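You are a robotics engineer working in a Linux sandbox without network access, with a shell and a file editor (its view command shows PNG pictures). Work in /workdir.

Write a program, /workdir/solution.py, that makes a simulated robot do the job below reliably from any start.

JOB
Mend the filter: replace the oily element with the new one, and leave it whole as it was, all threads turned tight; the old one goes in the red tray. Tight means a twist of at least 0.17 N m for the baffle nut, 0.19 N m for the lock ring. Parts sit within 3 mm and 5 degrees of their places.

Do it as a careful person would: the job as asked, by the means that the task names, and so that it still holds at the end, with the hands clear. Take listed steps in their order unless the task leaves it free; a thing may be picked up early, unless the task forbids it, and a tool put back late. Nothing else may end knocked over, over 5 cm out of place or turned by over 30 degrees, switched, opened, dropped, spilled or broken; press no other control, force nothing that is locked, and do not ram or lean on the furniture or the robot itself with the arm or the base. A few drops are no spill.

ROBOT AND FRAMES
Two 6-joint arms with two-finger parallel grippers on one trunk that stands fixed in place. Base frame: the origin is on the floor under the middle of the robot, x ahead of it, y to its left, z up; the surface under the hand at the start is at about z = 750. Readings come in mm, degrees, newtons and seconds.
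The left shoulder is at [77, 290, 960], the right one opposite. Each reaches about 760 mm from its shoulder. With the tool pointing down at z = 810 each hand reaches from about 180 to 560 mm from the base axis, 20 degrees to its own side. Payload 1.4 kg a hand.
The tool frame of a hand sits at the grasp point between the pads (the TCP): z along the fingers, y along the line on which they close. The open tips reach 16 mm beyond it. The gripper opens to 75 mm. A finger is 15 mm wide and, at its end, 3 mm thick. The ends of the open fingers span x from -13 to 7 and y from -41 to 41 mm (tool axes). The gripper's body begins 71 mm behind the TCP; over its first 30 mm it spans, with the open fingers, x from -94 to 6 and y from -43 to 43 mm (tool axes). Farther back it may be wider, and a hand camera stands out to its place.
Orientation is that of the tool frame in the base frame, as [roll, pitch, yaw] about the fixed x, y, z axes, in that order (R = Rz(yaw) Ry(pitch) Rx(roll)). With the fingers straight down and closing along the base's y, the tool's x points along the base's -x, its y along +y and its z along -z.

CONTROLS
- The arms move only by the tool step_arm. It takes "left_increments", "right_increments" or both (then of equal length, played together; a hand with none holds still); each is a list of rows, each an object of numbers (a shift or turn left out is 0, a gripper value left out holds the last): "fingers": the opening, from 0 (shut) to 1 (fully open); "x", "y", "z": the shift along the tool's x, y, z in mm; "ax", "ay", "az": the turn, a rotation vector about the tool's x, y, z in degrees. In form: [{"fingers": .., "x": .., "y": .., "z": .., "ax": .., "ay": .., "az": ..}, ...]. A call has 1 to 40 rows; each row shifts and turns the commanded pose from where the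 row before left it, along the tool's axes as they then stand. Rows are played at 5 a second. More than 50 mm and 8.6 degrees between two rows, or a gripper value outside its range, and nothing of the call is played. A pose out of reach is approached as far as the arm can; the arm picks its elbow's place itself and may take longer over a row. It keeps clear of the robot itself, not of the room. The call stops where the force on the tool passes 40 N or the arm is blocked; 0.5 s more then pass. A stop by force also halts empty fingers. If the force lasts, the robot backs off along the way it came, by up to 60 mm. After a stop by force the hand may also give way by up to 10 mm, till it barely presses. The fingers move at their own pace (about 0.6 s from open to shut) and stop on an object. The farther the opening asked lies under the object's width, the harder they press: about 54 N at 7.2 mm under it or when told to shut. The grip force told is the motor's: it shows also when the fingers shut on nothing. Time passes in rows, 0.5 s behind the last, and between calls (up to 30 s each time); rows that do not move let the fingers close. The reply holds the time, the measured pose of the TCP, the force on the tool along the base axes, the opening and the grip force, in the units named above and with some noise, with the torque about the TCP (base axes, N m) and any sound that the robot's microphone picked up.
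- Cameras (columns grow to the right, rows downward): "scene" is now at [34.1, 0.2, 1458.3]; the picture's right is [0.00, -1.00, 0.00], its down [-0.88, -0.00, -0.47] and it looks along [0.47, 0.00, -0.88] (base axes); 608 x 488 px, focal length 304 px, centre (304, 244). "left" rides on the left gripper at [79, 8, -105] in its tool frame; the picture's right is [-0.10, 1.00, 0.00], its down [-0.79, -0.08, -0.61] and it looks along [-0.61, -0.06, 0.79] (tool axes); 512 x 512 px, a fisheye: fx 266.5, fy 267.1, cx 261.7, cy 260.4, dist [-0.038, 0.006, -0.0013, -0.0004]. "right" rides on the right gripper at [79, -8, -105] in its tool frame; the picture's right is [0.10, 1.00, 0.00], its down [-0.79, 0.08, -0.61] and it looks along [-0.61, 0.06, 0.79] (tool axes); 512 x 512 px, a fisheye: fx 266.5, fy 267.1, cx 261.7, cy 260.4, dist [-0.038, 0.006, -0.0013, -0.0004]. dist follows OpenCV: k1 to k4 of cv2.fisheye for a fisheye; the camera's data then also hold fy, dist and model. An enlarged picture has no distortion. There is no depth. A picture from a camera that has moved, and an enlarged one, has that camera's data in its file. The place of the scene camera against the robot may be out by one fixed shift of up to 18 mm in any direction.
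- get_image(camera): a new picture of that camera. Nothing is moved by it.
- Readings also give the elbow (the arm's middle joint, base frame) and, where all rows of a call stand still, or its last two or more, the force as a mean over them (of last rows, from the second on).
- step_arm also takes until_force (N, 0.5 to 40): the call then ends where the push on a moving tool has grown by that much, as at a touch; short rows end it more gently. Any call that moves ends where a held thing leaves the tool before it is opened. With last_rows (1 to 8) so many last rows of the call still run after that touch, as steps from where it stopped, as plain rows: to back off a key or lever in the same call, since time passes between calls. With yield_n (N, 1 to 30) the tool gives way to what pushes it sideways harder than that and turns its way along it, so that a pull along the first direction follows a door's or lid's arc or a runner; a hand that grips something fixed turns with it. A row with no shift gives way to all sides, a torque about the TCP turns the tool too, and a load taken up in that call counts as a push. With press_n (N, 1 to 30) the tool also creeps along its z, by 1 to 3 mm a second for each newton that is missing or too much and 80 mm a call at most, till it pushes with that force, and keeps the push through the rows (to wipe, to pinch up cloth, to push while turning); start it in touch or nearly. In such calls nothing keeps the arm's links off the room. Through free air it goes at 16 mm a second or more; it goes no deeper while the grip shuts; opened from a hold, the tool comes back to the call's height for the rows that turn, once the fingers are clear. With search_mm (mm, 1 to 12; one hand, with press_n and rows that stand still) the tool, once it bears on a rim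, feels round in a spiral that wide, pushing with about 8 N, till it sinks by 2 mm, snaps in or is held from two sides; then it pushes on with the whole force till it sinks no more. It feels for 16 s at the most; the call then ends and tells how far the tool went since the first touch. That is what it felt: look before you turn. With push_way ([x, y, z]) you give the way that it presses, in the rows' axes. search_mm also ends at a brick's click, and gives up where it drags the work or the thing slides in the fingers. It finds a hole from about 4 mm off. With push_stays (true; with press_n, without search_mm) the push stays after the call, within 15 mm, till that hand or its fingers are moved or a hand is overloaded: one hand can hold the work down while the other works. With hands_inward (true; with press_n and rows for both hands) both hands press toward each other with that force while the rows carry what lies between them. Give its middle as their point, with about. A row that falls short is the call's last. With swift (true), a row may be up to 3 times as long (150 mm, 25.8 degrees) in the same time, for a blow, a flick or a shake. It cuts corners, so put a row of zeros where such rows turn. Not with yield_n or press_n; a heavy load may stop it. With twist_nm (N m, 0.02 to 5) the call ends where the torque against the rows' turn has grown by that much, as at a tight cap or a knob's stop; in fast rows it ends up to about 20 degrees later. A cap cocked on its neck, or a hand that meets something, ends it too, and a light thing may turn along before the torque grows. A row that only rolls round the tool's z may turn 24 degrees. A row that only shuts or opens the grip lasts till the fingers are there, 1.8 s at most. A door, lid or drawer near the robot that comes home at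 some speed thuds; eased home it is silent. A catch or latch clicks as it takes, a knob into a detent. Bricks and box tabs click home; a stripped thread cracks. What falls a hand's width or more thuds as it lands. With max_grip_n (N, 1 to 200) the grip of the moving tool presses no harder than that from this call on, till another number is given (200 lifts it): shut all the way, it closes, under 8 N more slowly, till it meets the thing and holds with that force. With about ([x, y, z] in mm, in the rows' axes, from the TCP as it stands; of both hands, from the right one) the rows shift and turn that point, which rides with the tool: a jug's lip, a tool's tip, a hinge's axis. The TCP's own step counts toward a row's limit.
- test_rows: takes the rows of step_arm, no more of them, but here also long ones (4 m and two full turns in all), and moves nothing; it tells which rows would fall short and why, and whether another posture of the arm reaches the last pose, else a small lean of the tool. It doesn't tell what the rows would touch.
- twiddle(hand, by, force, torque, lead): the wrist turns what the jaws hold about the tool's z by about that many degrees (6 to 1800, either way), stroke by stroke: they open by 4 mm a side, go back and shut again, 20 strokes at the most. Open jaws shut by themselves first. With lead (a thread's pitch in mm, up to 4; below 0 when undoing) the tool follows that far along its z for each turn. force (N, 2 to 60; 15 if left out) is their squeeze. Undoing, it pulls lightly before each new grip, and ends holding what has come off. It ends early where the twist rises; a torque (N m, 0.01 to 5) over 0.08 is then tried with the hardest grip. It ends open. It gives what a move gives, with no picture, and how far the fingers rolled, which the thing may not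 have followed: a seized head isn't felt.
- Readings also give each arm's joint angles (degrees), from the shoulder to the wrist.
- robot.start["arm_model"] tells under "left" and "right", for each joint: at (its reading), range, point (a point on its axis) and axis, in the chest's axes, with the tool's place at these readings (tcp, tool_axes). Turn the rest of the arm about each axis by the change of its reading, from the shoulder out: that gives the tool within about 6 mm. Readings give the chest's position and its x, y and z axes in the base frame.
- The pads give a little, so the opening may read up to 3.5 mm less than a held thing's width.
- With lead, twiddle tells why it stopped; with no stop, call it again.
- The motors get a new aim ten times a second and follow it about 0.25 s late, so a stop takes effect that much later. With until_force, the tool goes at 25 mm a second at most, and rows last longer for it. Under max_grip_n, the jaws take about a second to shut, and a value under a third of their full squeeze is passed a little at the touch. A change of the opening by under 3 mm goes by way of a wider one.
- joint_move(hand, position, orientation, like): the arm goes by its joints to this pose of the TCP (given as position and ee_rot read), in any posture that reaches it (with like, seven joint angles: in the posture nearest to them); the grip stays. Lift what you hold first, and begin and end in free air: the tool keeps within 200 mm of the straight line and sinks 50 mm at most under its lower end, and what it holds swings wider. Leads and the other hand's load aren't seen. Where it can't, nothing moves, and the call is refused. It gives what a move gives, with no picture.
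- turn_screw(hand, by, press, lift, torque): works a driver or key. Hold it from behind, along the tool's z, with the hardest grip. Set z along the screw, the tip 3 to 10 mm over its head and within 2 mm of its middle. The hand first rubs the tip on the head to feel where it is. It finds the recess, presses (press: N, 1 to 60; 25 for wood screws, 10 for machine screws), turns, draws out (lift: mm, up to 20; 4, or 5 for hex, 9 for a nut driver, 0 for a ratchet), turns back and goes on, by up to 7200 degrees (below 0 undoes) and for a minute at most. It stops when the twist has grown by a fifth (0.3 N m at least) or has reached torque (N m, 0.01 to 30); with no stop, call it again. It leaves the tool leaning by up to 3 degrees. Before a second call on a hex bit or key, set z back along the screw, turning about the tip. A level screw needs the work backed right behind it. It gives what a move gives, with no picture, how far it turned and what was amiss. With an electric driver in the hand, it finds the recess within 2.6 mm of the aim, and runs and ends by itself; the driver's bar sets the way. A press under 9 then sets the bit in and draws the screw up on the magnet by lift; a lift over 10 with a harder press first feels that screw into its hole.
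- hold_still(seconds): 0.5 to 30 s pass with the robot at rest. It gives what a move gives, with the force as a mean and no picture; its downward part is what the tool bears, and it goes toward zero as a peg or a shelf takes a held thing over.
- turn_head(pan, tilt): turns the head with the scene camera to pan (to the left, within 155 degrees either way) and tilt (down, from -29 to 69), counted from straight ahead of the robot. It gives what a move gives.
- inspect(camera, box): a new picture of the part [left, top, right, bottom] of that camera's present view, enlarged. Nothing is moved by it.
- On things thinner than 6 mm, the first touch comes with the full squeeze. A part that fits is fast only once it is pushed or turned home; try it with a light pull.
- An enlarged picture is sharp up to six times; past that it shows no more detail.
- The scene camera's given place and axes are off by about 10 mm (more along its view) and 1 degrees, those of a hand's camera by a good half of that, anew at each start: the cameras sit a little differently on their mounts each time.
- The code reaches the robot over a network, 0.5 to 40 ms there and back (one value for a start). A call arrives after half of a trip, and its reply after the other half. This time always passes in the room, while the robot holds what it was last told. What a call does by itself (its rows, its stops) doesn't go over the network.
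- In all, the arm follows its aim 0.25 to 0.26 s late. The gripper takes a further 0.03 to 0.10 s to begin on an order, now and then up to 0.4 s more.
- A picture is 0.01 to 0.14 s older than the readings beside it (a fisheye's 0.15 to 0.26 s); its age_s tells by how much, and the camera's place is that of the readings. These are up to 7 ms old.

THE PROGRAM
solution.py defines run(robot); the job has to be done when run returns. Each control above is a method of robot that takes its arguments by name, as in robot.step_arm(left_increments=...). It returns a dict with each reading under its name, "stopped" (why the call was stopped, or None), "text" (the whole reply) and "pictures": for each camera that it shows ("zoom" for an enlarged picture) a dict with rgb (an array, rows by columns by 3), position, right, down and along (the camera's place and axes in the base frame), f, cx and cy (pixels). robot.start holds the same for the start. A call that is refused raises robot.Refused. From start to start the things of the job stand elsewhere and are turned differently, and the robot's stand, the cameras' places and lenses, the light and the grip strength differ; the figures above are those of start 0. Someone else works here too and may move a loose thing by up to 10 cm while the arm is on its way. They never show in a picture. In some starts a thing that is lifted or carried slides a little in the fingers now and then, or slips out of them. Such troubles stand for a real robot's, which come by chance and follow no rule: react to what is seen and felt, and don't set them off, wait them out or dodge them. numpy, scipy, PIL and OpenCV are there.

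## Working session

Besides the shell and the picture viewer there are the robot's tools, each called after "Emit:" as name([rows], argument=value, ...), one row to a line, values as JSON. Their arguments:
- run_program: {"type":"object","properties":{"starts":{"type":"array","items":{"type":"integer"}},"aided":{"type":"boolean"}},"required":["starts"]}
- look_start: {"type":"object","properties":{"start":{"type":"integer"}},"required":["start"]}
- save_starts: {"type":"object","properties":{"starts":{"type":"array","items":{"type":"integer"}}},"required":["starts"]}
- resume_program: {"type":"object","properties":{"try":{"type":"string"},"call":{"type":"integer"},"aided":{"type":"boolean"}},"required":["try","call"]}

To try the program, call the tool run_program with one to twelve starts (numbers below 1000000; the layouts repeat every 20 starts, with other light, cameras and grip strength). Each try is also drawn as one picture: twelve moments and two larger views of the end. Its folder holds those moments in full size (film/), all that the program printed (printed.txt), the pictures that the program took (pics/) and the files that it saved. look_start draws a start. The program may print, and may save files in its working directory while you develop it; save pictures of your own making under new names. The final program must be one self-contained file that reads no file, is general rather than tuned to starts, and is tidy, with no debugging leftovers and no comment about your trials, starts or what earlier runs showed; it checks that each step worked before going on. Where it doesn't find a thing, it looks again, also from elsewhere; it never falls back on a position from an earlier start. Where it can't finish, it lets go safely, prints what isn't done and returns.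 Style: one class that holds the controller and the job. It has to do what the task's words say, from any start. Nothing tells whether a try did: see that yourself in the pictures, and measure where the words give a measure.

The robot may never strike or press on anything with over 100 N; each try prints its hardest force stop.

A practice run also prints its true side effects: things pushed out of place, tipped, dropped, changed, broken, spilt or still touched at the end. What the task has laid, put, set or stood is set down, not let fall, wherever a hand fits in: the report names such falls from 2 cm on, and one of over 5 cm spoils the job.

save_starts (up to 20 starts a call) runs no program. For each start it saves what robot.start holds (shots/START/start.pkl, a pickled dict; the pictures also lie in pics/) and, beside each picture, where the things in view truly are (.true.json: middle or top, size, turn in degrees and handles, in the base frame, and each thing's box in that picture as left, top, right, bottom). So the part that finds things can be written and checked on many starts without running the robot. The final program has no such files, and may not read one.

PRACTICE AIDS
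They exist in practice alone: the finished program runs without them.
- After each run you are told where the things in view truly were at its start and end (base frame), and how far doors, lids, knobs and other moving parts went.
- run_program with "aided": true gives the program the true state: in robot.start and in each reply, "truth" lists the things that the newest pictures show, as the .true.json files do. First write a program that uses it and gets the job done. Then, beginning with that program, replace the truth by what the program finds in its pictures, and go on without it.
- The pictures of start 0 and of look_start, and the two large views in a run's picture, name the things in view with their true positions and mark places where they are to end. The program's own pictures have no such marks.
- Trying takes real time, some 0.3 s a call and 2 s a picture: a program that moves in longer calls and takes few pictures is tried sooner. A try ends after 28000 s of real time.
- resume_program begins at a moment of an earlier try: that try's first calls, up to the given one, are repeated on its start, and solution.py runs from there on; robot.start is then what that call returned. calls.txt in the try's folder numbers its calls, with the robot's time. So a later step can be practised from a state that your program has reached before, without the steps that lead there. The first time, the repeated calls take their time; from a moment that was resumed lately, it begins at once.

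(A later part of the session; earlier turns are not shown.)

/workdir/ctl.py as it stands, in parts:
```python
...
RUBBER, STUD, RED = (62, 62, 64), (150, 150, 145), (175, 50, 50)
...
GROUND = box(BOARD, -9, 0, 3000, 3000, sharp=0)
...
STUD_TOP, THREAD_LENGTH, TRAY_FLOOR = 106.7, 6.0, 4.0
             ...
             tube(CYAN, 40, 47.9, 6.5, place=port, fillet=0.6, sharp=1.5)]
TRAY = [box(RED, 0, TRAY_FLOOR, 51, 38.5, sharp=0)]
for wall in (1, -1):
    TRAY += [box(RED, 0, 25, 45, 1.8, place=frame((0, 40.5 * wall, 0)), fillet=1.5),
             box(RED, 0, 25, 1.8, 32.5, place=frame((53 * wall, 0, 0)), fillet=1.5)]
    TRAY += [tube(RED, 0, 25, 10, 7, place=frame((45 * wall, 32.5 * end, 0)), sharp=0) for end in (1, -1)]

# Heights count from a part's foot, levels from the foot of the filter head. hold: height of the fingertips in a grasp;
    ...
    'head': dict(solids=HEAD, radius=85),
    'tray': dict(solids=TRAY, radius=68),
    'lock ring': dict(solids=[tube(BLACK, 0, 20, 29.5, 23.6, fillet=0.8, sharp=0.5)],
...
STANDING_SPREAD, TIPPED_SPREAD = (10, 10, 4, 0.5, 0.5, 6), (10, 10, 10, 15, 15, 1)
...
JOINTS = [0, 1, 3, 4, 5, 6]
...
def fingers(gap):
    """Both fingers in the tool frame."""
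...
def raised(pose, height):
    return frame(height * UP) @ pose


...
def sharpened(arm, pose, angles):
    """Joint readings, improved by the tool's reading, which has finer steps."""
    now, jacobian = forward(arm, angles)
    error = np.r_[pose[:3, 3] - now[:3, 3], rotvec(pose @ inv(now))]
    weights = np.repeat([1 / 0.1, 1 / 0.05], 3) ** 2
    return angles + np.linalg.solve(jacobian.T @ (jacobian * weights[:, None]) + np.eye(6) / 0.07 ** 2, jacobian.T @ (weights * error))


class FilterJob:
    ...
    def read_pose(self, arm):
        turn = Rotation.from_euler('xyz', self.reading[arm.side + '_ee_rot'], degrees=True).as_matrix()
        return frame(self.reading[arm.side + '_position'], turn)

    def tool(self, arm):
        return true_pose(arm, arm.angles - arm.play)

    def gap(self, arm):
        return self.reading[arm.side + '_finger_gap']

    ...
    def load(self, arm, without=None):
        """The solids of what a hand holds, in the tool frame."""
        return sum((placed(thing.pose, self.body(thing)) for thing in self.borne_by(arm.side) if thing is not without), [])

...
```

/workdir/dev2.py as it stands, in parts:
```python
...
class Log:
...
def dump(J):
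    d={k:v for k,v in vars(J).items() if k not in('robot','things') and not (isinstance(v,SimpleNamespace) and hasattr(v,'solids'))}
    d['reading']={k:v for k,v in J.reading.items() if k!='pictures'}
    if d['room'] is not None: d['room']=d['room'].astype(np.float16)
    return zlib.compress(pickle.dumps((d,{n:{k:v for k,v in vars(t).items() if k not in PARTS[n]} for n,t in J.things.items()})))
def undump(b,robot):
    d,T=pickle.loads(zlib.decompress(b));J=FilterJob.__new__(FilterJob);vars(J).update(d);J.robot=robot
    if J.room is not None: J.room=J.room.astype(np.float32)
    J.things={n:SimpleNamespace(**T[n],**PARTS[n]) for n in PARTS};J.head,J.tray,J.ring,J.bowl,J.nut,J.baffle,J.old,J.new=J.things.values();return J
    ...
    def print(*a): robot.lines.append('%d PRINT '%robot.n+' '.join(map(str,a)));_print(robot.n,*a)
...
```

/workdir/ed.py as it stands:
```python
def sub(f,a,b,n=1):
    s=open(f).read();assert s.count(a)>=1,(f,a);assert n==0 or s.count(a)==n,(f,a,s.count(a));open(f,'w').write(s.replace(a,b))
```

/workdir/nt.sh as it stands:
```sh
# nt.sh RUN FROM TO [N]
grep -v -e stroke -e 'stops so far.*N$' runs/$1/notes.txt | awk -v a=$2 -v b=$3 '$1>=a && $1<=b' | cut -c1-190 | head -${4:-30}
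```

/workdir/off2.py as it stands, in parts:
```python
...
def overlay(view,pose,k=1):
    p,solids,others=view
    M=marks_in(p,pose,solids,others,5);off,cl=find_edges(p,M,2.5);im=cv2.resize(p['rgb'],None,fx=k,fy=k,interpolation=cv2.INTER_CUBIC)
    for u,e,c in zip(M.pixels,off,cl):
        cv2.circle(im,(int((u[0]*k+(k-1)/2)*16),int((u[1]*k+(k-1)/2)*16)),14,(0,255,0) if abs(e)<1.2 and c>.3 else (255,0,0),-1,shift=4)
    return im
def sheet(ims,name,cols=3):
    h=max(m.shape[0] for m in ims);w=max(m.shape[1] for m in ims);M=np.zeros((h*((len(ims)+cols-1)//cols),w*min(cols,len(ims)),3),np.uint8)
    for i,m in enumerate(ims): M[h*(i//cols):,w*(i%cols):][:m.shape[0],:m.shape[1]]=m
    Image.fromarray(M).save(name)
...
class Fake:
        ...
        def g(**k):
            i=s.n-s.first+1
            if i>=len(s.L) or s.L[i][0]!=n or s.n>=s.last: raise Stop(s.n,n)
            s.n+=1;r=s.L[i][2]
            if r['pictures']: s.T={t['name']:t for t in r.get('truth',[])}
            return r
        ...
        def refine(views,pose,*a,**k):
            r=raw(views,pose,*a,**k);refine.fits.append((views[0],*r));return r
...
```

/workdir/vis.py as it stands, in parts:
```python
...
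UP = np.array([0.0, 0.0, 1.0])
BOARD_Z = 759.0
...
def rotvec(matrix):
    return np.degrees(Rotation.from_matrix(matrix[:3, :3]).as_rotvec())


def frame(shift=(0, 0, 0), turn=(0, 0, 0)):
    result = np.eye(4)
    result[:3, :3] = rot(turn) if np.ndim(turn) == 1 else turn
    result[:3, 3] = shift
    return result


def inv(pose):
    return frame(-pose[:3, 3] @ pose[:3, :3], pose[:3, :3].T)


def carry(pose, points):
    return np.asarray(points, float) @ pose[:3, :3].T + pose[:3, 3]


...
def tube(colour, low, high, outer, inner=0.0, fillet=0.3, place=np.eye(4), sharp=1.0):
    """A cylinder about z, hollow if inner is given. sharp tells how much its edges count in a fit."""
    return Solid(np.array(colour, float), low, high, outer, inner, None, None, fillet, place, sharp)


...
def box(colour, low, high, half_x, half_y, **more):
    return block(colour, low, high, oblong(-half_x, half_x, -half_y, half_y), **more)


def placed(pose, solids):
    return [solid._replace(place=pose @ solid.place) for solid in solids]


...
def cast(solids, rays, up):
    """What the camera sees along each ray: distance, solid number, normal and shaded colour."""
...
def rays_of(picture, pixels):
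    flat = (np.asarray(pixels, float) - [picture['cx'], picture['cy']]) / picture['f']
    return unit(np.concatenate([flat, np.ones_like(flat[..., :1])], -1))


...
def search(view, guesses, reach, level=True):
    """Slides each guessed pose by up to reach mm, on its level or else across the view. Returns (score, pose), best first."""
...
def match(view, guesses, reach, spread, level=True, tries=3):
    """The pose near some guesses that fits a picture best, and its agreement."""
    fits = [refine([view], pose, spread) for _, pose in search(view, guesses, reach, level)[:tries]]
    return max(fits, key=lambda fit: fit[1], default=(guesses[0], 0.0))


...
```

```bash
cd /workdir; sh nt.sh 033_start140 274 300 14| cut -c1-170; echo; sh nt.sh 033_start153 195 215 6| cut -c1-170; echo; sh nt.sh 033_start148 395 446 14| cut -c1-170; grep -h "tray" runs/033_start148/notes.txt | cut -c1-170|head -8; echo; sh nt.sh 033_start145 190 231 14| cut -c1-170; echo;  sh nt.sh 033_start143 199 215 5| cut -c1-170; sh nt.sh 033_start143 320 345 12| cut -c1-170; echo; sh nt.sh 033_start156 275 300 12| cut -c1-170
```

```text
274 PRINT DROP oily element [ -1.  -1. 109.]
274 PRINT Trying again: the right hand fell short (the held thing left the tool).
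279 606s filter right [0.6 0.1 0.4][-0.  0.  0.] 0.87
279 606s level oily element [ 0.   0.  59.9][-0.5  0.1  0. ] 0.79 TRUE [368.0, 60.0, 60.0] tilt 0 rel [0. 0.]
284 612s filter right [-0.9 -0.2 -0.4][-0.  0. -0.] 0.90
284 612s level oily element [ 0.  0. 60.][-0.8  0.1 -0. ] 0.86 TRUE [368.0, 60.0, 60.0] tilt 0 rel [0. 0.]
288 627s grip oily element [-0.9  0.2 -0.3][-0.  0.  0.] 26.60
292 633s held oily element [ 0.2 -0.2  0.7][ 0.5 -0.9  0. ] 0.84 TRUE [368.0, 58.0, 132.0] tilt 0 rel [ 0. -2.] est rel [ -0.1  -0.7 131.8]
295 638s stands tray [ 580.8 -143.6  760.7][  0.2  -0.1 135.7] 0.50 TRUE [562.0, -159.0, 0.0] tilt 0 rel [ 194. -219.] est rel [ 209.3 -203.     1.7]
298 PRINT Stopped: 'types.SimpleNamespace' object has no attribute 'height'. Not done: put the oily element in the red tray; put in the new element; put the baffle back; 

195 PRINT DROP baffle nut [-74.  40. 128.]
195 PRINT Trying again: the right hand fell short (the held thing left the tool).
199 485s stands baffle nut [ 394.5 -112.2  760. ][-0. -0.  0.] 0.17 TRUE [381.0, -115.0, 10.0] tilt 180 rel [-77.   7.] est rel [-76.5  12.4   1. ]
202 488s about baffle nut [541.9  66.7 759. ][0. 0. 0.] 0.00 TRUE [381.0, -115.0, 10.0] tilt 180 rel [-77.   7.] est rel [ 70.8 191.3  -0. ]
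202 488s about baffle nut [396.7  26.  771.1][ 46.7  80.9 -46.7] 0.00 TRUE [381.0, -115.0, 10.0] tilt 180 rel [-77.   7.] est rel [-74.3 150.6  12.1]
205 496s about baffle nut None 0 TRUE [381.0, -115.0, 10.0] tilt 180 rel [-77.   7.]

397 753s about baffle nut [522.5 -96.  759. ][0. 0. 0.] 0.00 TRUE [296.0, 94.0, 10.0] tilt 0 rel [-78.  10.] est rel [ 133.  -182.7   -0. ]
397 753s about baffle nut [512.2 -92.4 766.6][-45.4  38.9  84.8] 0.65 TRUE [296.0, 94.0, 10.0] tilt 0 rel [-78.  10.] est rel [ 122.6 -179.1    7.6]
400 760s about baffle nut [534.9 -54.8 758.7][ 0. -0.  0.] 0.20 TRUE [296.0, 94.0, 10.0] tilt 0 rel [-78.  10.] est rel [ 145.4 -141.5   -0.3]
400 760s about baffle nut [311.2  82.4 764.1][-22.4  16.3 117.6] 0.43 TRUE [296.0, 94.0, 10.0] tilt 0 rel [-78.  10.] est rel [-78.3  -4.3   5.1]
407 769s spot baffle nut [ 589.  -112.2  759. ][ 0.  0. -0.] 0.70 TRUE [296.0, 94.0, 10.0] tilt 0 rel [-78.  10.] est rel [ 199.5 -198.9   -0. ]
412 777s stands baffle nut [ 587.  -110.8  759.3][0. 0. 0.] 0.68 TRUE [296.0, 94.0, 10.0] tilt 0 rel [-78.  10.] est rel [ 197.5 -197.5    0.3]
416 793s missed baffle nut 0.00
420 803s missed baffle nut 0.10
421 PRINT Trying again: the fingers missed the baffle nut.
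426 809s stands baffle nut [ 567.6 -111.2  758.9][ 0. -0. -0.] 0.02 TRUE [296.0, 94.0, 10.0] tilt 0 rel [-78.  10.] est rel [ 178.1 -197.9   -0.1]
429 812s about baffle nut [518.8 -86.9 759.3][-0.  0.  0.] 0.79 TRUE [296.0, 94.0, 10.0] tilt 0 rel [-78.  10.] est rel [ 129.3 -173.7    0.3]
429 PRINT Trying again: no hand can take the baffle nut where it has to go.
433 816s stands baffle nut [511.9 -96.2 758.9][ 0. -0.  0.] 0.31 TRUE [296.0, 94.0, 10.0] tilt 0 rel [-78.  10.] est rel [ 122.4 -182.9   -0.1]
436 819s about baffle nut [521.4 -88.8 759.6][-0.  0.  0.] 0.77 TRUE [296.0, 94.0, 10.0] tilt 0 rel [-78.  10.] est rel [ 131.9 -175.5    0.6]
0 0s STEP find the filter, the tray and the new element
11 9s spot tray [ 527.6 -101.4  759. ][  0.   -0.  135.7] 0.75
247 537s STEP put the oily element in the red tray
293 616s stands tray [522.2 -96.2 758.9][  0.3   0.3 136. ] 0.68 TRUE [505.0, -102.0, 0.0] tilt 0 rel [ 131. -186.] est rel [ 132.7 -182.9   -0.1]

190 PRINT DROP baffle nut [ -2.   1. 133.]
190 PRINT Trying again: the left hand fell short (the held thing left the tool).
194 478s filter left [ 0.2 -0.7  0.1][0.  0.  0.2] 0.81
194 478s level baffle nut [ -0.   -0.  101.5][ 0.  -0.1  0. ] 0.08 TRUE [181.0, 226.0, 0.0] tilt 0 rel [-172.   80.]
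197 481s about baffle nut [267.3 174.8 759. ][ 0. -0.  0.] 0.31 TRUE [181.0, 226.0, 0.0] tilt 0 rel [-172.   80.] est rel [-86.9  36.5   0. ]
197 481s about baffle nut [408.7 110.8 771.1][ 90.7  52.4 -90.7] 0.00 TRUE [181.0, 226.0, 0.0] tilt 0 rel [-172.   80.] est rel [ 54.4 -27.5  12.1]
200 490s about baffle nut [376.5 -11.9 759.7][-0.  0.  0.] 0.47 TRUE [181.0, 226.0, 0.0] tilt 0 rel [-172.   80.] est rel [  22.3 -150.2    0.7]
200 490s about baffle nut [388.3 254.3 771.1][ 46.7  80.9 -46.7] 0.00 TRUE [181.0, 226.0, 0.0] tilt 0 rel [-172.   80.] est rel [ 34.  116.   12.1]
207 499s spot baffle nut [182.1 217.8 759. ][-0. -0. -0.] 0.43 TRUE [181.0, 226.0, 0.0] tilt 0 rel [-172.   80.] est rel [-172.2   79.5   -0. ]
209 499s spot baffle nut [457.2 -75.6 759. ][ 0. -0. -0.] 0.07 TRUE [181.0, 226.0, 0.0] tilt 0 rel [-172.   80.] est rel [ 102.9 -213.9   -0. ]
214 506s about baffle nut [200.2 160.  758.5][-0. -0. -0.] 0.44 TRUE [181.0, 226.0, 0.0] tilt 0 rel [-172.   80.] est rel [-154.    21.6   -0.5]
214 506s about baffle nut [354.1 -32.1 769.1][-43.8  42.   83. ] 0.61 TRUE [181.0, 226.0, 0.0] tilt 0 rel [-172.   80.] est rel [  -0.2 -170.5   10.1]
219 514s about baffle nut [180.8 217.9 759.2][-0.  0.  0.] 0.41 TRUE [181.0, 226.0, 0.0] tilt 0 rel [-172.   80.] est rel [-173.4   79.6    0.2]
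219 514s about baffle nut [259.3 170.8 765.8][-1.7 48.1  0.9] 0.66 TRUE [181.0, 226.0, 0.0] tilt 0 rel [-172.   80.] est rel [-94.9  32.5   6.8]

199 PRINT DROP baffle nut [-101.   65.  111.]
199 PRINT Trying again: the left hand fell short (the held thing left the tool).
203 510s stands baffle nut [334.4 146.9 758.6][ 0.1  0.1 -0. ] 0.68 TRUE [334.0, 132.0, 0.0] tilt 180 rel [-100.   75.] est rel [-102.8   76.6   -0.4]
203 510s STEP take off the baffle
210 517s filter left [ 0.3 -0.2 -0.4][-0.   0.   0.1] 0.92
320 672s filter left [ 0.3  0.  -0.4][-0.   0.   0.1] 0.91
320 672s held baffle nut [-1.   1.1 -0.1][5. 5. 0.] 0.76 TRUE [434.0, 57.0, 135.0] tilt 180 rel [0. 0.] est rel [ -2.1   2.2 133.5]
323 675s filter left [-0.7  1.   0.5][-0.  0.  0.] 0.91
323 675s held baffle nut [ 0.   0.2 -0. ][ 1.  -0.1  0. ] 0.77 TRUE [436.0, 58.0, 112.0] tilt 176 rel [2. 1.] est rel [ -0.1   2.3 112. ]
324 678s lower baffle nut [  1.4  -1.  104.7][   0.3   -0.4 -125.6] 97.70 [4.5, -3.0, 8.0]
328 686s filter left [ 0.6 -0.6 -0.1][-0.   0.   0.1] 0.92
328 686s held baffle nut [-0.1 -0.9  0. ][-3.   0.4 -0. ] 0.72 TRUE [435.0, 55.0, 114.0] tilt 175 rel [ 1. -2.] est rel [ -1.1  -1.7 113.9]
329 688s lower baffle nut [  0.3   1.2 104.6][  -0.6    0.6 -125.4] 97.70 [-0.7, 0.7, 4.8]
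333 697s filter left [ 0.1 -0.8 -0.4][-0.   0.   0.1] 0.91
333 697s held baffle nut [ 0.1  0.4 -0. ][1.6 0.5 0. ] 0.74 TRUE [437.0, 55.0, 115.0] tilt 177 rel [ 3. -2.] est rel [  0.9  -0.6 114.3]
334 699s lower baffle nut [ -0.9  -0.2 105.6][   0.2   -0.2 -125.3] 97.70 [3.3, -3.2, 5.5]
338 708s filter left [-0.6  1.2  0.3][-0.  0.  0.] 0.90

275 PRINT DROP oily element [ 68. -97. 119.]
275 PRINT Trying again: the right hand fell short (the held thing left the tool).
279 598s stands oily element [489.  -88.5 758.9][-0.  0. -0.] 0.02 TRUE [439.0, -33.0, 10.0] tilt 0 rel [ 43. -54.] est rel [  86.2 -112.7   -0.1]
282 600s about oily element [ 508.4 -105.1  758.7][-0. -0. -0.] 0.27 TRUE [439.0, -33.0, 10.0] tilt 0 rel [ 43. -54.] est rel [ 105.6 -129.3   -0.3]
282 600s about oily element [460.8 -31.8 771.4][-102.7   32.3  111.2] 0.79 TRUE [439.0, -33.0, 10.0] tilt 0 rel [ 43. -54.] est rel [ 58.  -56.   12.5]
282 PRINT Trying again: no hand can stand the oily element up.
286 607s stands oily element [463.3 -28.1 762.6][-95.1  33.7 112.9] 0.54 TRUE [439.0, -33.0, 10.0] tilt 0 rel [ 43. -54.] est rel [ 60.5 -52.3   3.6]
286 PRINT Trying again: no hand can stand the oily element up.
290 610s stands oily element [461.3 -28.3 764. ][-94.3  28.2 118. ] 0.28 TRUE [439.0, -33.0, 10.0] tilt 0 rel [ 43. -54.] est rel [ 58.5 -52.5   5. ]
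293 613s about oily element [ 508.3 -105.2  759.1][-0. -0.  0.] 0.29 TRUE [439.0, -33.0, 10.0] tilt 0 rel [ 43. -54.] est rel [ 105.5 -129.4    0.1]
293 613s about oily element [448.  -29.7 769.4][-1.3  0.7  0. ] 0.80 TRUE [439.0, -33.0, 10.0] tilt 0 rel [ 43. -54.] est rel [ 45.2 -53.9  10.4]
297 625s stands oily element [445.5 -30.7 771.3][-0.3 -0.2 -0. ] 0.74 TRUE [439.0, -33.0, 10.0] tilt 0 rel [ 43. -54.] est rel [ 42.7 -54.9  12.3]
```

```bash
cd /workdir && python3 - <<'EOF'
exec(open('off2.py').read())
def pic(run,n):
    L=load(run)
    while 'zoom' not in L[n][2]['pictures']: n-=1
    im=L[n][2]['pictures']['zoom']['rgb'];im=(255*(im/255.)**0.7).astype(np.uint8);return cv2.resize(im,(400,400*im.shape[0]//im.shape[1]))[:400]
sheet([pic('runs/033_start148',412),pic('runs/033_start148',400),pic('runs/033_start145',219),pic('runs/033_start143',203),pic('runs/033_start153',199),pic('runs/033_start140',295)],'v/a.png',3)
EOF
grep -h "stands tray" runs/0{28,29,30,33}_*/notes.txt | sed 's/ TRUE.*//' | awk '{print $NF}' | sort -n | tr '\n' ' '; echo; for t in "baffle nut" "baffle \[" "new element" "oily element" bowl; do echo "$t"; grep -h "stands $t" runs/0{28,29,30}_*/notes.txt | sed 's/ TRUE.*//' | awk '{print $NF}' | sort -n | head -12| tr '\n' ' '; echo; done; grep -h " about " runs/0{28,29,30}_*/notes.txt | grep -v bowl | cut -c1-100
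```

```text
0.44 0.50 0.51 0.54 0.59 0.65 0.66 0.66 0.67 0.68 0.68 0.68 0.69 0.69 0.69 0.69 0.70 0.70 0.70 0.71 0.71 0.71 0.71 0.71 0.71 0.72 0.72 0.72 0.73 0.73 0.73 0.74 0.74 0.75 0.75 0.75 0.76 0.77 0.78 0.78 0.79 0.79 0.79 0.79 0.80 0.80 0.81 0.82 0.86 0.86 0.87 
baffle nut
0.04 0.08 0.08 0.10 0.70 0.71 0.71 0.71 0.71 0.72 0.72 0.72 
baffle \[
0.88 0.88 0.88 0.88 0.89 0.89 0.89 0.89 0.89 0.89 0.89 0.89 
new element
0.01 0.05 0.67 0.73 0.73 0.74 0.76 0.76 0.80 0.86 0.87 0.88 
oily element
0.75 0.76 0.77 0.78 0.78 0.78 0.79 0.79 0.80 0.80 0.80 0.81 
bowl
0.01 0.75 0.77 0.78 0.79 0.79 0.79 0.80 0.81 0.81 0.81 0.82 
317 687s about new element [290.6 317.5 759.9][ 0. -0.  0.] 0.97 TRUE [305.0, 317.0, 0.0] tilt 0 rel
263 556s about tray [447.1 -61.9 763. ][  0.1  -0.  132.2] 0.86 TRUE [448.0, -56.0, 0.0] tilt 0 rel 
347 666s about baffle nut [399.8 360.  759.7][ 0. -0.  0.] 0.98 TRUE [380.0, 348.0, 0.0] tilt 0 rel 
345 730s about baffle nut [383.2 130.3 760.1][-0. -0.  0.] 0.85 TRUE [380.0, 128.0, 0.0] tilt 0 rel 
```

View /workdir/v/a.png

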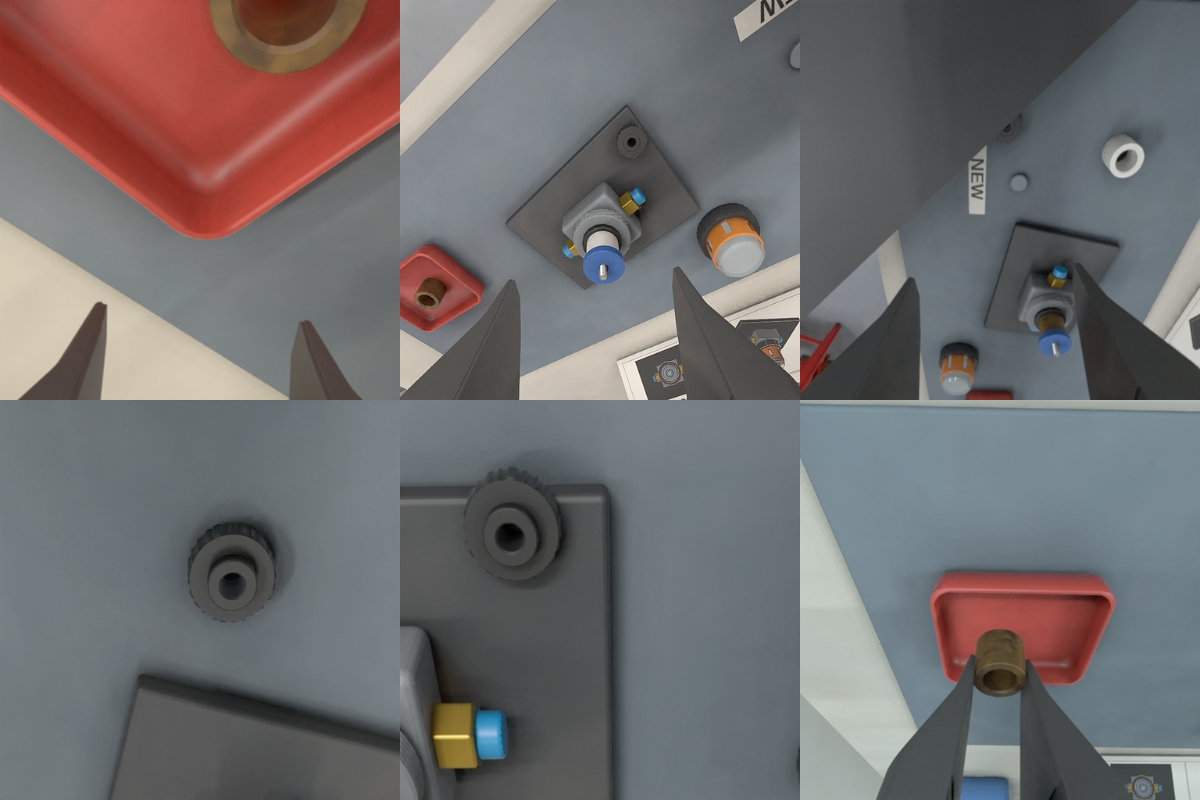

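```bash
cd /workdir && cat > an34.py <<'EOF'
exec(open('off2.py').read())
import re
V=[]
for d in sorted(glob.glob('runs/030_*')+glob.glob('runs/033_*')+glob.glob('runs/029_*')):
    N=open(d+'/notes.txt').read().split('\n');S=pickle.load(open(d+'/states.pkl','rb'))
    rows=[l for l in N if 's stands tray' in l][:1]
    if not rows: continue
    L=load(d)
    for l in rows:
        n=int(l.split()[0]);m=re.search(r'\[(.*?)\]\[(.*?)\] (\S+)',l);pose=frame(np.array(m[1].split(),float),np.array(m[2].split(),float))
        J=undump(S[min(k for k in S if k>n)][1] if any(k>n for k in S) else S[max(S)][1],None)
        k=n
        while 'zoom' not in L[k][2]['pictures']: k-=1
        p=L[k][2]['pictures']['zoom'];r=L[k-1][2]
        side=L[k][1]['camera'];arm=J.arms[side];J.reading=r
        arm.angles=sharpened(arm,J.read_pose(arm),np.array(r[side+'_joint angles'])[JOINTS]);arm.play*=0
        p=dict(p,pose=J.tool(arm)@arm.mount)
        T=J.tool(arm);el=placed(T@frame((-1,0,16+12),(0,180-arm.lean,0)),J.old.solids)
        others=[s for t in (J.head,) for s in placed(t.pose,t.solids)]+placed(T,fingers(J.gap(arm)))+placed(frame(carry(T,(-1,0,16))-12*UP),J.old.solids)
        V.append((d,float(m[3]),p,others,pose))
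pickle.dump(V,open('trays.pkl','wb'));print(len(V))
EOF
python3 an34.py && cat > an35.py <<'EOF'
exec(open('off2.py').read())
V=pickle.load(open('trays.pkl','rb'));R=[]
for d,q,p,o,pose in V:
    v=(p,TRAY+[GROUND],o);P,Q=match(v,[pose],25,STANDING_SPREAD);R.append((Q,q,d,v,P))
R.sort(key=lambda r:r[0]);print(' '.join('%.2f/%.2f'%(r[0],r[1]) for r in R));print('z',np.round([r[4][2,3]-759 for r in R],1))
sheet([overlay(r[3],r[4],2)[230:830,170:860] for r in R[:3]+R[-1:]],'v/a.png',2)
EOF
python3 an35.py
```

```text
33
0.51/0.50 0.56/0.54 0.66/0.81 0.69/0.59 0.69/0.51 0.70/0.68 0.71/0.67 0.71/0.70 0.72/0.75 0.72/0.73 0.72/0.68 0.72/0.72 0.73/0.65 0.73/0.71 0.73/0.73 0.74/0.71 0.74/0.71 0.74/0.75 0.75/0.69 0.75/0.74 0.75/0.71 0.75/0.70 0.75/0.74 0.75/0.66 0.77/0.71 0.77/0.69 0.79/0.78 0.79/0.79 0.80/0.79 0.82/0.80 0.83/0.79 0.85/0.82 0.87/0.72
z [-0.3 -5.8  1.8 -0.6 -1.4  0.7 -0.4  0.4 -0.8  1.7 -0.2  1.3 -0.   1.3  0.4  2.1  2.6  2.4  0.9  0.7  1.6  0.5  0.9  0.4 -1.   0.7 -1.6  0.8  2.1 -0.   2.   3.   2.1]
```

View /workdir/v/a.png

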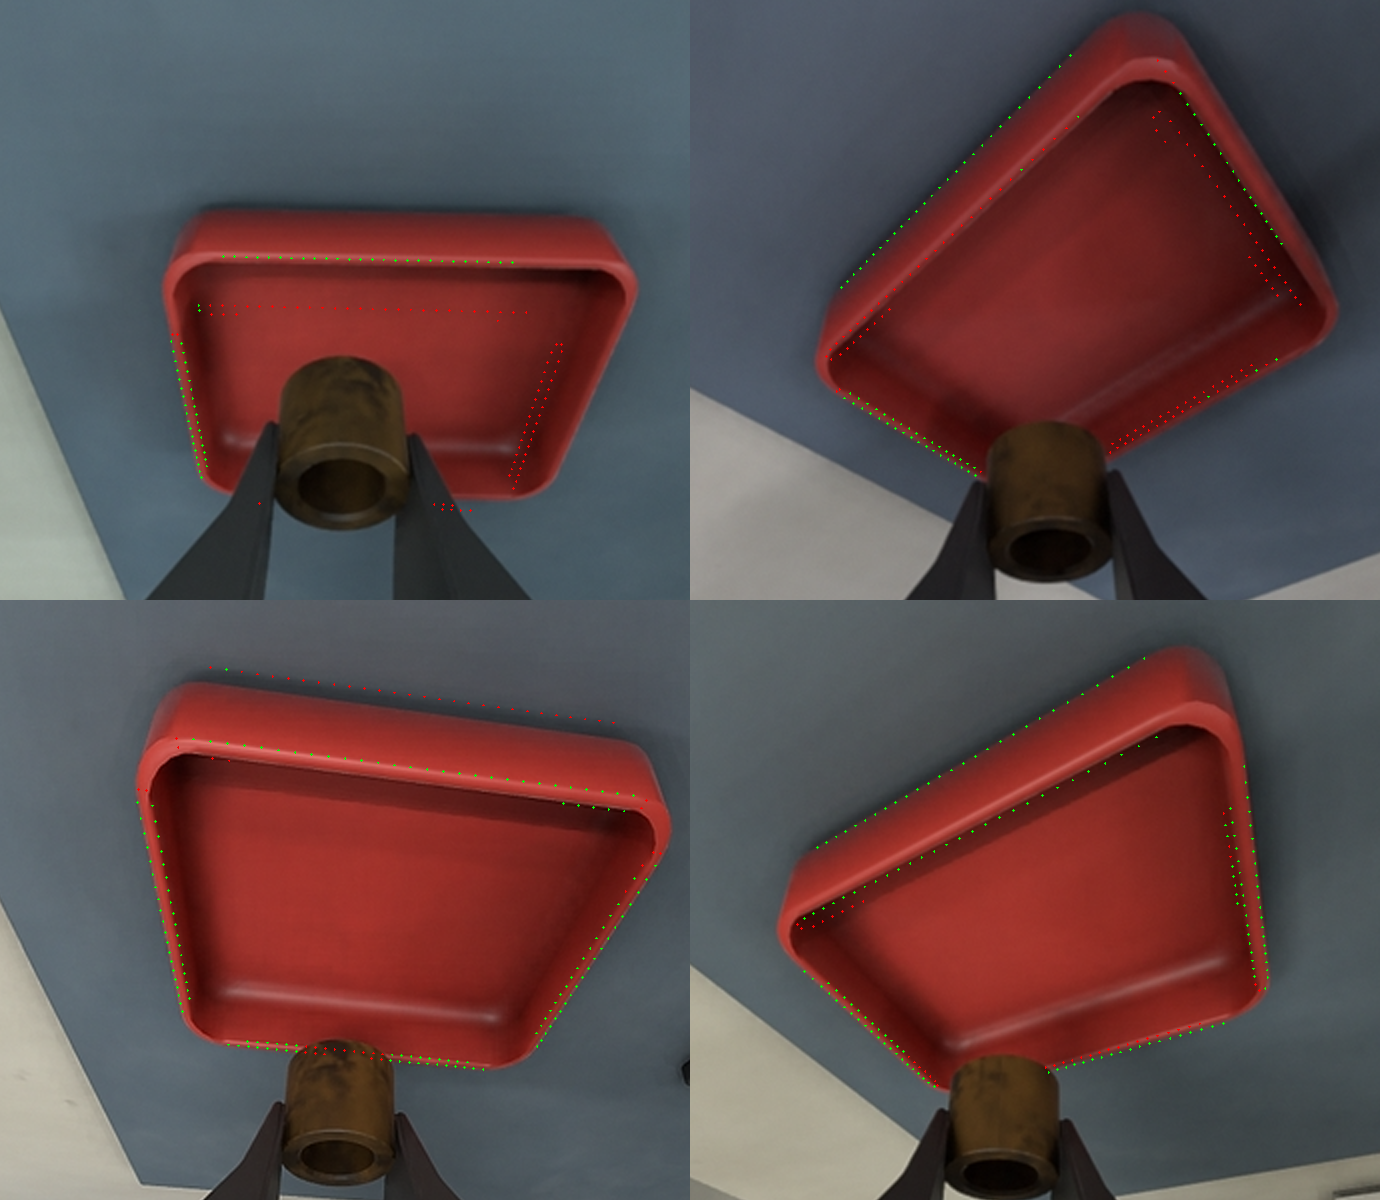

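```bash
cd /workdir && cat > an36.py <<'EOF'
exec(open('off2.py').read())
import time
V=pickle.load(open('trays.pkl','rb'))
def tray(a=53,b=40.5,h=25,w=1.8,low=0,fil=1.5):
    T=[box(RED,0,TRAY_FLOOR,a-2,b-2,sharp=0)]
    for s in (1,-1):
        T+=[box(RED,low,h,a-8,w,place=frame((0,b*s,0)),fillet=fil),box(RED,low,h,w,b-8,place=frame((a*s,0,0)),fillet=fil)]
        T+=[tube(RED,low,h,10,7,place=frame(((a-8)*s,(b-8)*e,0)),sharp=0) for e in (1,-1)]
    return T
G=[]
for d,q,p,o,pose in V:
    v=(p,TRAY+[GROUND],o)
    P,Q=match(v,[raised(pose@frame(turn=y*UP),h) for h in (-10,0,10) for y in (-4,0,4)],25,STANDING_SPREAD,tries=5);G.append((Q,P))
print(np.round(sorted(g[0] for g in G),2));print(np.round([g[1][2,3]-759 for g in G],1))
def score(**k):
    r=[refine([(p,tray(**k)+[GROUND],o)],g[1],STANDING_SPREAD) for (d,q,p,o,pose),g in zip(V,G)]
    return np.mean([x[1] for x in r]),np.mean([x[0][2,3]-759 for x in r]),np.min([x[1] for x in r])
k=dict(a=53,b=40.5,h=25,w=1.8,low=0)
best=score(**k);print(k,best)
for it in range(2):
  for key,st in (('low',1.5),('a',.5),('b',.5),('w',.25),('h',.7)):
    for sg in (1,-1):
        while True:
            k2=dict(k);k2[key]+=sg*st;s=score(**k2)
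            if s[0]>best[0]+.002: k,best=k2,s
            else: break
  print(k,best)
EOF
time python3 an36.py
```

```text
[0.56 0.71 0.71 0.72 0.72 0.72 0.72 0.73 0.74 0.74 0.74 0.74 0.75 0.75 0.75 0.75 0.76 0.76 0.76 0.76 0.76 0.77 0.78 0.78 0.79 0.79 0.79 0.82 0.83 0.83 0.83 0.85 0.87]
[ 0.7  0.8  1.3 -1.6  1.9  1.7 -1.1  2.6  2.1  0.4  0.5  1.3  0.5  1.2 -0.2 -0.   3.  -0.6  0.7 -0.4  2.4  0.7 -9.8  1.7 -0.3  0.4  1.2  2.  -0.1  0.8  1.3  2.1  0.1]
{'a': 53, 'b': 40.5, 'h': 25, 'w': 1.8, 'low': 0} (np.float64(0.7655373381673315), np.float64(0.45753138828521944), np.float64(0.5615726385796664))
{'a': 53, 'b': 40.5, 'h': 25, 'w': 1.55, 'low': -1.5} (np.float64(0.8587870333310058), np.float64(1.7670650336664404), np.float64(0.3876617894953383))
{'a': 53, 'b': 41.0, 'h': 25, 'w': 1.55, 'low': -1.5} (np.float64(0.870219262140065), np.float64(1.3734082503390461), np.float64(0.4208117651427586))
real	1m24.378s
user	1m24.687s
sys	0m0.216s
```

```bash
cd /workdir && cat > p7.py <<'EOF'
from ed import sub
sub('ctl.py','''TRAY = [box(RED, 0, TRAY_FLOOR, 51, 38.5, sharp=0)]
for wall in (1, -1):
    TRAY += [box(RED, 0, 25, 45, 1.8, place=frame((0, 40.5 * wall, 0)), fillet=1.5),
             box(RED, 0, 25, 1.8, 32.5, place=frame((53 * wall, 0, 0)), fillet=1.5)]
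    TRAY += [tube(RED, 0, 25, 10, 7, place=frame((45 * wall, 32.5 * end, 0)), sharp=0) for end in (1, -1)]
''','''TRAY = [box(RED, 0, TRAY_FLOOR, 51, 39, sharp=0)]
for wall in (1, -1):
    TRAY += [box(RED, 0, 26.5, 45, 1.55, place=frame((0, 41 * wall, 0)), fillet=1.5),
             box(RED, 0, 26.5, 1.55, 33, place=frame((53 * wall, 0, 0)), fillet=1.5)]
    TRAY += [tube(RED, 0, 26.5, 10, 7, place=frame((45 * wall, 33 * end, 0)), sharp=0) for end in (1, -1)]
''')
sub('ctl.py',"'tray': dict(solids=TRAY, radius=68),","'tray': dict(solids=TRAY, radius=68, height=26),")
EOF
python3 p7.py; cat > an37.py <<'EOF'
exec(open('off2.py').read())
V=pickle.load(open('trays.pkl','rb'));rng=np.random.default_rng(1)
G=[]
for d,q,p,o,pose in V:
    v=(p,TRAY+[GROUND],o)
    P,Q=match(v,[raised(pose@frame(turn=y*UP),h) for h in (-8,0,8) for y in (-8,-4,0,4,8)],45,STANDING_SPREAD,tries=8);G.append((Q,P))
print(np.round(sorted(g[0] for g in G),2));print(np.round([g[1][2,3]-759 for g in G],1))
for name,hs,ys,reach,tries in (('old',(0,),(0,),25,3),('hy',(-8,0,8),(-4,0,4),25,3),('y',(0,),(-4,0,4),40,3),('hy40',(-8,0,8),(-4,0,4),40,3)):
    E=[];rng=np.random.default_rng(1)
    for (d,q,p,o,pose),g in zip(V,G):
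      for _ in range(2):
        e=frame(np.r_[g[1][:2,3]+rng.normal(0,10,2),759+rng.normal(0,2)],(rotvec(g[1])[2]+rng.normal(0,2))*UP)
        P,Q=match((p,TRAY+[GROUND],o),[raised(e@frame(turn=y*UP),h) for h in hs for y in ys],reach,STANDING_SPREAD,tries=tries)
        E.append((np.linalg.norm(P[:2,3]-g[1][:2,3]),Q))
    E=np.array(E);print(name,'bad',E[E[:,0]>4].round(2).tolist(),'min good',E[E[:,0]<=4,1].min())
EOF
time python3 an37.py
```

```text
[0.36 0.65 0.67 0.68 0.7  0.7  0.71 0.72 0.72 0.72 0.73 0.73 0.73 0.74 0.74 0.76 0.77 0.77 0.78 0.78 0.79 0.79 0.79 0.8  0.8  0.8  0.81 0.82 0.82 0.83 0.84 0.87 0.89]
[ 0.3  0.4  0.5 -3.2  1.7 -0.1 -1.8  1.9  1.2 -0.2 -1.7 -1.3  0.2 -0.8 -2.5 -0.8  0.8 -3.1 -0.1 -1.2  1.  -2.1  2.7  1.  -2.1 -2.1  0.4 -0.1 -0.8 -0.2  0.7  1.2 -1.6]
old bad [[7.96, 0.4], [16.85, 0.4], [9.62, 0.5], [4.13, 0.72], [12.76, 0.56], [8.71, 0.49], [5.28, 0.68], [11.82, 0.8], [5.67, 0.68], [6.96, 0.52], [13.95, 0.65], [9.98, 0.48], [17.53, 0.48], [4.56, 0.64], [13.28, 0.49], [13.18, 0.51]] min good 0.5385472388529908
hy bad [[24.0, 0.4], [4.16, 0.62], [4.13, 0.72], [4.1, 0.72], [11.82, 0.79], [11.83, 0.82], [8.52, 0.6], [4.54, 0.64]] min good 0.6020107364700443
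y bad [[7.75, 0.52], [4.13, 0.72], [5.6, 0.63], [12.77, 0.55], [9.84, 0.48], [5.28, 0.68], [11.82, 0.82], [13.28, 0.56], [4.28, 0.62], [17.52, 0.48], [13.22, 0.49], [7.99, 0.51]] min good 0.6184084120486928
hy40 bad [[13.47, 0.62], [7.73, 0.5], [11.82, 0.82], [11.82, 0.8], [9.48, 0.66], [5.07, 0.65], [4.54, 0.64]] min good 0.5896576594897645
real	1m49.868s
user	1m52.573s
sys	0m0.888s
```

```bash
cd /workdir && cat > an38.py <<'EOF'
exec(open('off2.py').read())
V=pickle.load(open('trays.pkl','rb'))
def tray(a=54.6,b=42.5,h=25,low=1.5,fil=1.5):
    T=[box(RED,0,TRAY_FLOOR,a-4,b-4,sharp=0)]
    for s in (1,-1):
        for inset,sh in ((1,1),(2.4,0)):
            T+=[box(RED,low,h,a-10,1,place=frame((0,(b-inset)*s,0)),fillet=fil,sharp=sh),box(RED,low,h,1,b-10,place=frame(((a-inset)*s,0,0)),fillet=fil,sharp=sh)]
        T+=[tube(RED,low,h,10,7,place=frame(((a-10)*s,(b-10)*e,0)),sharp=0) for e in (1,-1)]
    return T
G=[]
for d,q,p,o,pose in V:
    v=(p,tray()+[GROUND],o)
    P,Q=match(v,[raised(pose@frame(turn=y*UP),h) for h in (-8,0,8) for y in (-4,0,4)],45,STANDING_SPREAD,tries=4);G.append((Q,P))
print(np.round(sorted(g[0] for g in G),2));print(np.round([g[1][2,3]-759 for g in G],1))
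def score(**k):
    r=[refine([(p,tray(**k)+[GROUND],o)],g[1],STANDING_SPREAD) for (d,q,p,o,pose),g in zip(V,G)]
    return np.mean([x[1] for x in r]),np.mean([x[0][2,3]-759 for x in r]),np.min([x[1] for x in r])
k=dict(a=54.6,b=42.5,h=25,low=1.5)
best=score(**k);print(k,best)
for it in range(2):
  for key,st in (('low',.7),('a',.4),('b',.4),('h',.7)):
    for sg in (1,-1):
        while True:
            k2=dict(k);k2[key]+=sg*st
            if k2['low']<0: break
            s=score(**k2)
            if s[0]>best[0]+.002: k,best=k2,s
            else: break
  print(k,best)
T=tray(**k);G=[match((p,T+[GROUND],o),[raised(pose@frame(turn=y*UP),h) for h in (-8,0,8) for y in (-4,0,4)],45,STANDING_SPREAD,tries=4)[::-1] for d,q,p,o,pose in V]
for name,hs,ys,reach,tries in (('old',(0,),(0,),25,3),('hy',(-8,0,8),(-4,0,4),25,3),('y',(0,),(-4,0,4),40,3),('hy40',(-8,0,8),(-4,0,4),40,3)):
    E=[];rng=np.random.default_rng(1)
    for (d,q,p,o,pose),g in zip(V,G):
      for _ in range(2):
        e=frame(np.r_[g[1][:2,3]+rng.normal(0,10,2),759+rng.normal(0,2)],(rotvec(g[1])[2]+rng.normal(0,2))*UP)
        P,Q=match((p,T+[GROUND],o),[raised(e@frame(turn=y*UP),h) for h in hs for y in ys],reach,STANDING_SPREAD,tries=tries)
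        E.append((np.linalg.norm(P[:2,3]-g[1][:2,3]),Q))
    E=np.array(E);print(name,'bad',E[E[:,0]>4].round(2).tolist(),'min good',E[E[:,0]<=4,1].min())
EOF
time python3 an38.py
```

```text
[0.62 0.64 0.64 0.71 0.73 0.74 0.75 0.75 0.75 0.76 0.76 0.77 0.77 0.78 0.79 0.79 0.79 0.8  0.8  0.8  0.8  0.81 0.82 0.82 0.82 0.83 0.83 0.83 0.84 0.84 0.84 0.85 0.87]
[ 1.3  1.5 -1.4 -1.9 -0.5  2.3 -0.7  2.8  0.2  0.  -0.7  0.5  1.4  1.1 -0.3  0.2  2.3 -0.8  1.1 -0.1  2.4  0.8 -8.1  2.1  0.3  0.2  1.5  0.8  0.1  1.   1.6  2.3 -0.9]
{'a': 54.6, 'b': 42.5, 'h': 25, 'low': 1.5} (np.float64(0.7703518954966712), np.float64(0.42616145885167633), np.float64(0.6259348662988004))
{'a': 55.0, 'b': 42.1, 'h': 21.500000000000004, 'low': 1.5} (np.float64(0.8244019010501803), np.float64(3.872299418618988), np.float64(0.5295545653666474))
{'a': 55.0, 'b': 42.1, 'h': 21.500000000000004, 'low': 0.8} (np.float64(0.8296374785151046), np.float64(3.9342117882660252), np.float64(0.5326251235672103))
old bad [[7.68, 0.27], [13.21, 0.53], [15.33, 0.52], [13.1, 0.51], [6.36, 0.57], [7.73, 0.3], [11.48, 0.52], [25.94, 0.74], [6.22, 0.48], [19.16, 0.58], [18.57, 0.53], [13.28, 0.55], [19.61, 0.59], [9.91, 0.21], [5.73, 0.62], [4.56, 0.31], [6.1, 0.81], [20.89, 0.69], [14.15, 0.44], [14.6, 0.47], [8.61, 0.34], [20.33, 0.57], [4.3, 0.78], [4.37, 0.74], [22.93, 0.65], [23.07, 0.66]] min good 0.3871982395390935
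hy bad [[6.6, 0.42], [4.06, 0.84], [7.68, 0.27], [23.41, 0.62], [15.33, 0.52], [6.36, 0.57], [4.54, 0.75], [7.73, 0.3], [25.94, 0.74], [17.52, 0.59], [17.69, 0.64], [16.63, 0.86], [12.37, 0.7], [21.23, 0.65], [14.15, 0.44], [14.33, 0.74], [9.58, 0.68], [20.33, 0.57], [4.35, 0.75], [22.93, 0.65], [23.07, 0.66]] min good 0.621372385450177
y bad [[11.19, 0.35], [13.18, 0.53], [15.33, 0.52], [17.55, 0.56], [4.7, 0.72], [25.93, 0.72], [14.4, 0.72], [19.15, 0.63], [18.81, 0.58], [19.72, 0.59], [16.57, 0.86], [4.73, 0.62], [20.9, 0.77], [14.16, 0.4], [18.5, 0.61], [8.18, 0.39], [21.06, 0.49], [4.35, 0.76], [4.28, 0.77], [22.93, 0.63], [23.08, 0.63]] min good 0.7133300774183532
hy40 bad [[11.19, 0.35], [12.96, 0.63], [15.33, 0.52], [24.19, 0.6], [6.36, 0.57], [10.59, 0.43], [26.39, 0.71], [21.69, 0.6], [20.98, 0.67], [17.74, 0.61], [16.57, 0.86], [12.38, 0.71], [5.97, 0.68], [19.97, 0.4], [18.67, 0.59], [29.55, 0.61], [4.4, 0.75], [22.93, 0.63], [23.08, 0.63]] min good 0.514157514688156
real	3m33.537s
user	3m36.616s
sys	0m1.073s
```

```bash
cd /workdir && cp bak/v033/ctl.py ctl.py && sed -i "s/'tray': dict(solids=TRAY, radius=68),/'tray': dict(solids=TRAY, radius=68, height=25),/" ctl.py && cat > an39.py <<'EOF'
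exec(open('off2.py').read())
V=pickle.load(open('trays.pkl','rb'))
def red_guess(view,pose):
    picture,solids,others=view
    height,width=picture['rgb'].shape[:2]
    pixels=np.mgrid[0:width:6,0:height:6].reshape(2,-1).T
    rgb=picture['rgb'][pixels[:,1],pixels[:,0]].astype(float)
    red=rgb[:,0]>1.9*rgb[:,1:].max(1)+5
    to_camera,rays=inv(picture['pose']),rays_of(picture,pixels)
    spots=rays@picture['pose'][:3,:3].T
    spots*=(BOARD_Z+12-picture['pose'][2,3])/spots[:,2:]
    for _ in range(4):
        colour=cast(placed(to_camera@pose,solids)+placed(to_camera,others),rays,to_camera[:3,2])[3]
        drawn=colour[:,0]>2*colour[:,1]
        if red.sum()>50 and drawn.sum()>50: pose=frame(spots[red].mean(0)-spots[drawn].mean(0))@pose
    return pose,(red&drawn).sum()/((red|drawn).sum()+1)
import time
G=[]
for d,q,p,o,pose in V:
    v=(p,TRAY+[GROUND],o);t=time.time();g,iou=red_guess(v,pose);t=time.time()-t
    P,Q=match(v,[raised(g@frame(turn=y*UP),h) for h in (-6,0,6) for y in (-4,0,4)],5,STANDING_SPREAD);G.append((Q,P,iou,np.linalg.norm(P[:2,3]-g[:2,3])))
print(t);print(np.round([g[0] for g in G],2));print(np.round([g[1][2,3]-759 for g in G],1));print(np.round([g[2] for g in G],2));print(np.round([g[3] for g in G],1))
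E=[];rng=np.random.default_rng(1)
for (d,q,p,o,pose),g in zip(V,G):
  for _ in range(2):
    e=frame(np.r_[g[1][:2,3]+rng.normal(0,15,2),759+rng.normal(0,2)],(rotvec(g[1])[2]+rng.normal(0,2))*UP);v=(p,TRAY+[GROUND],o)
    P,Q=match(v,[red_guess(v,e)[0]],5,STANDING_SPREAD)
    E.append((np.linalg.norm(P[:2,3]-g[1][:2,3]),Q))
E=np.array(E);print('bad',E[E[:,0]>4].round(2).tolist(),'min good',E[E[:,0]<=4,1].min())
EOF
time python3 an39.py
```

```text
0.11518311500549316
[0.79 0.76 0.76 0.78 0.87 0.75 0.79 0.74 0.86 0.75 0.74 0.75 0.77 0.78 0.74 0.84 0.18 0.7  0.7  0.72 0.6  0.75 0.75 0.73 0.75 0.73 0.83 0.32 0.75 0.79 0.76 0.74 0.73]
[ 0.6  0.9  1.4 -1.6  2.1  1.5 -1.   2.7  2.   0.4 -0.3  1.4  0.6  1.3 -0.1 -0.1 -4.5 -0.7  0.7 -0.4  2.2  0.7 14.9  1.7 -0.3  0.4  1.2 -1.1 -0.1  0.9  1.2  2.   0.4]
[0.95 0.93 0.87 0.94 0.93 0.95 0.93 0.96 0.94 0.96 0.96 0.94 0.95 0.96 0.93 0.95 0.43 0.93 0.88 0.94 0.49 0.92 0.82 0.94 0.96 0.96 0.93 0.49 0.94 0.93 0.94 0.93 0.95]
[ 0.1  0.9  2.8  0.2  0.8  1.2  0.7  0.3  0.9  0.5  1.3  1.   0.3  1.2  1.2  0.6  8.   0.2  3.   0.7 12.3  0.5  8.6  0.5  4.9  0.3  0.9  9.5  0.8  0.5  0.8  0.9  0.5]
bad [[4.1, 0.2], [9.04, 0.5], [13.86, 0.57], [14.68, 0.31], [18.03, 0.17]] min good 0.20289573975761632
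real	0m30.627s
user	0m30.633s
sys	0m0.140s
```

```bash
cd /workdir && cat > an40.py <<'EOF'
exec(open('off2.py').read())
V=pickle.load(open('trays.pkl','rb'));ims=[];ms=[]
for i in (16,20,27,22):
    im=V[i][2]['rgb'];rgb=im.astype(float);red=rgb[...,0]>1.9*rgb[...,1:].max(-1)+5
    ims.append(cv2.resize(im,(300,300)));ms.append(cv2.resize(np.dstack([red*255]*3).astype(np.uint8),(300,300)))
sheet(ims+ms,'v/a.png',4)
EOF
python3 an40.py
```

```text
(no output)
```

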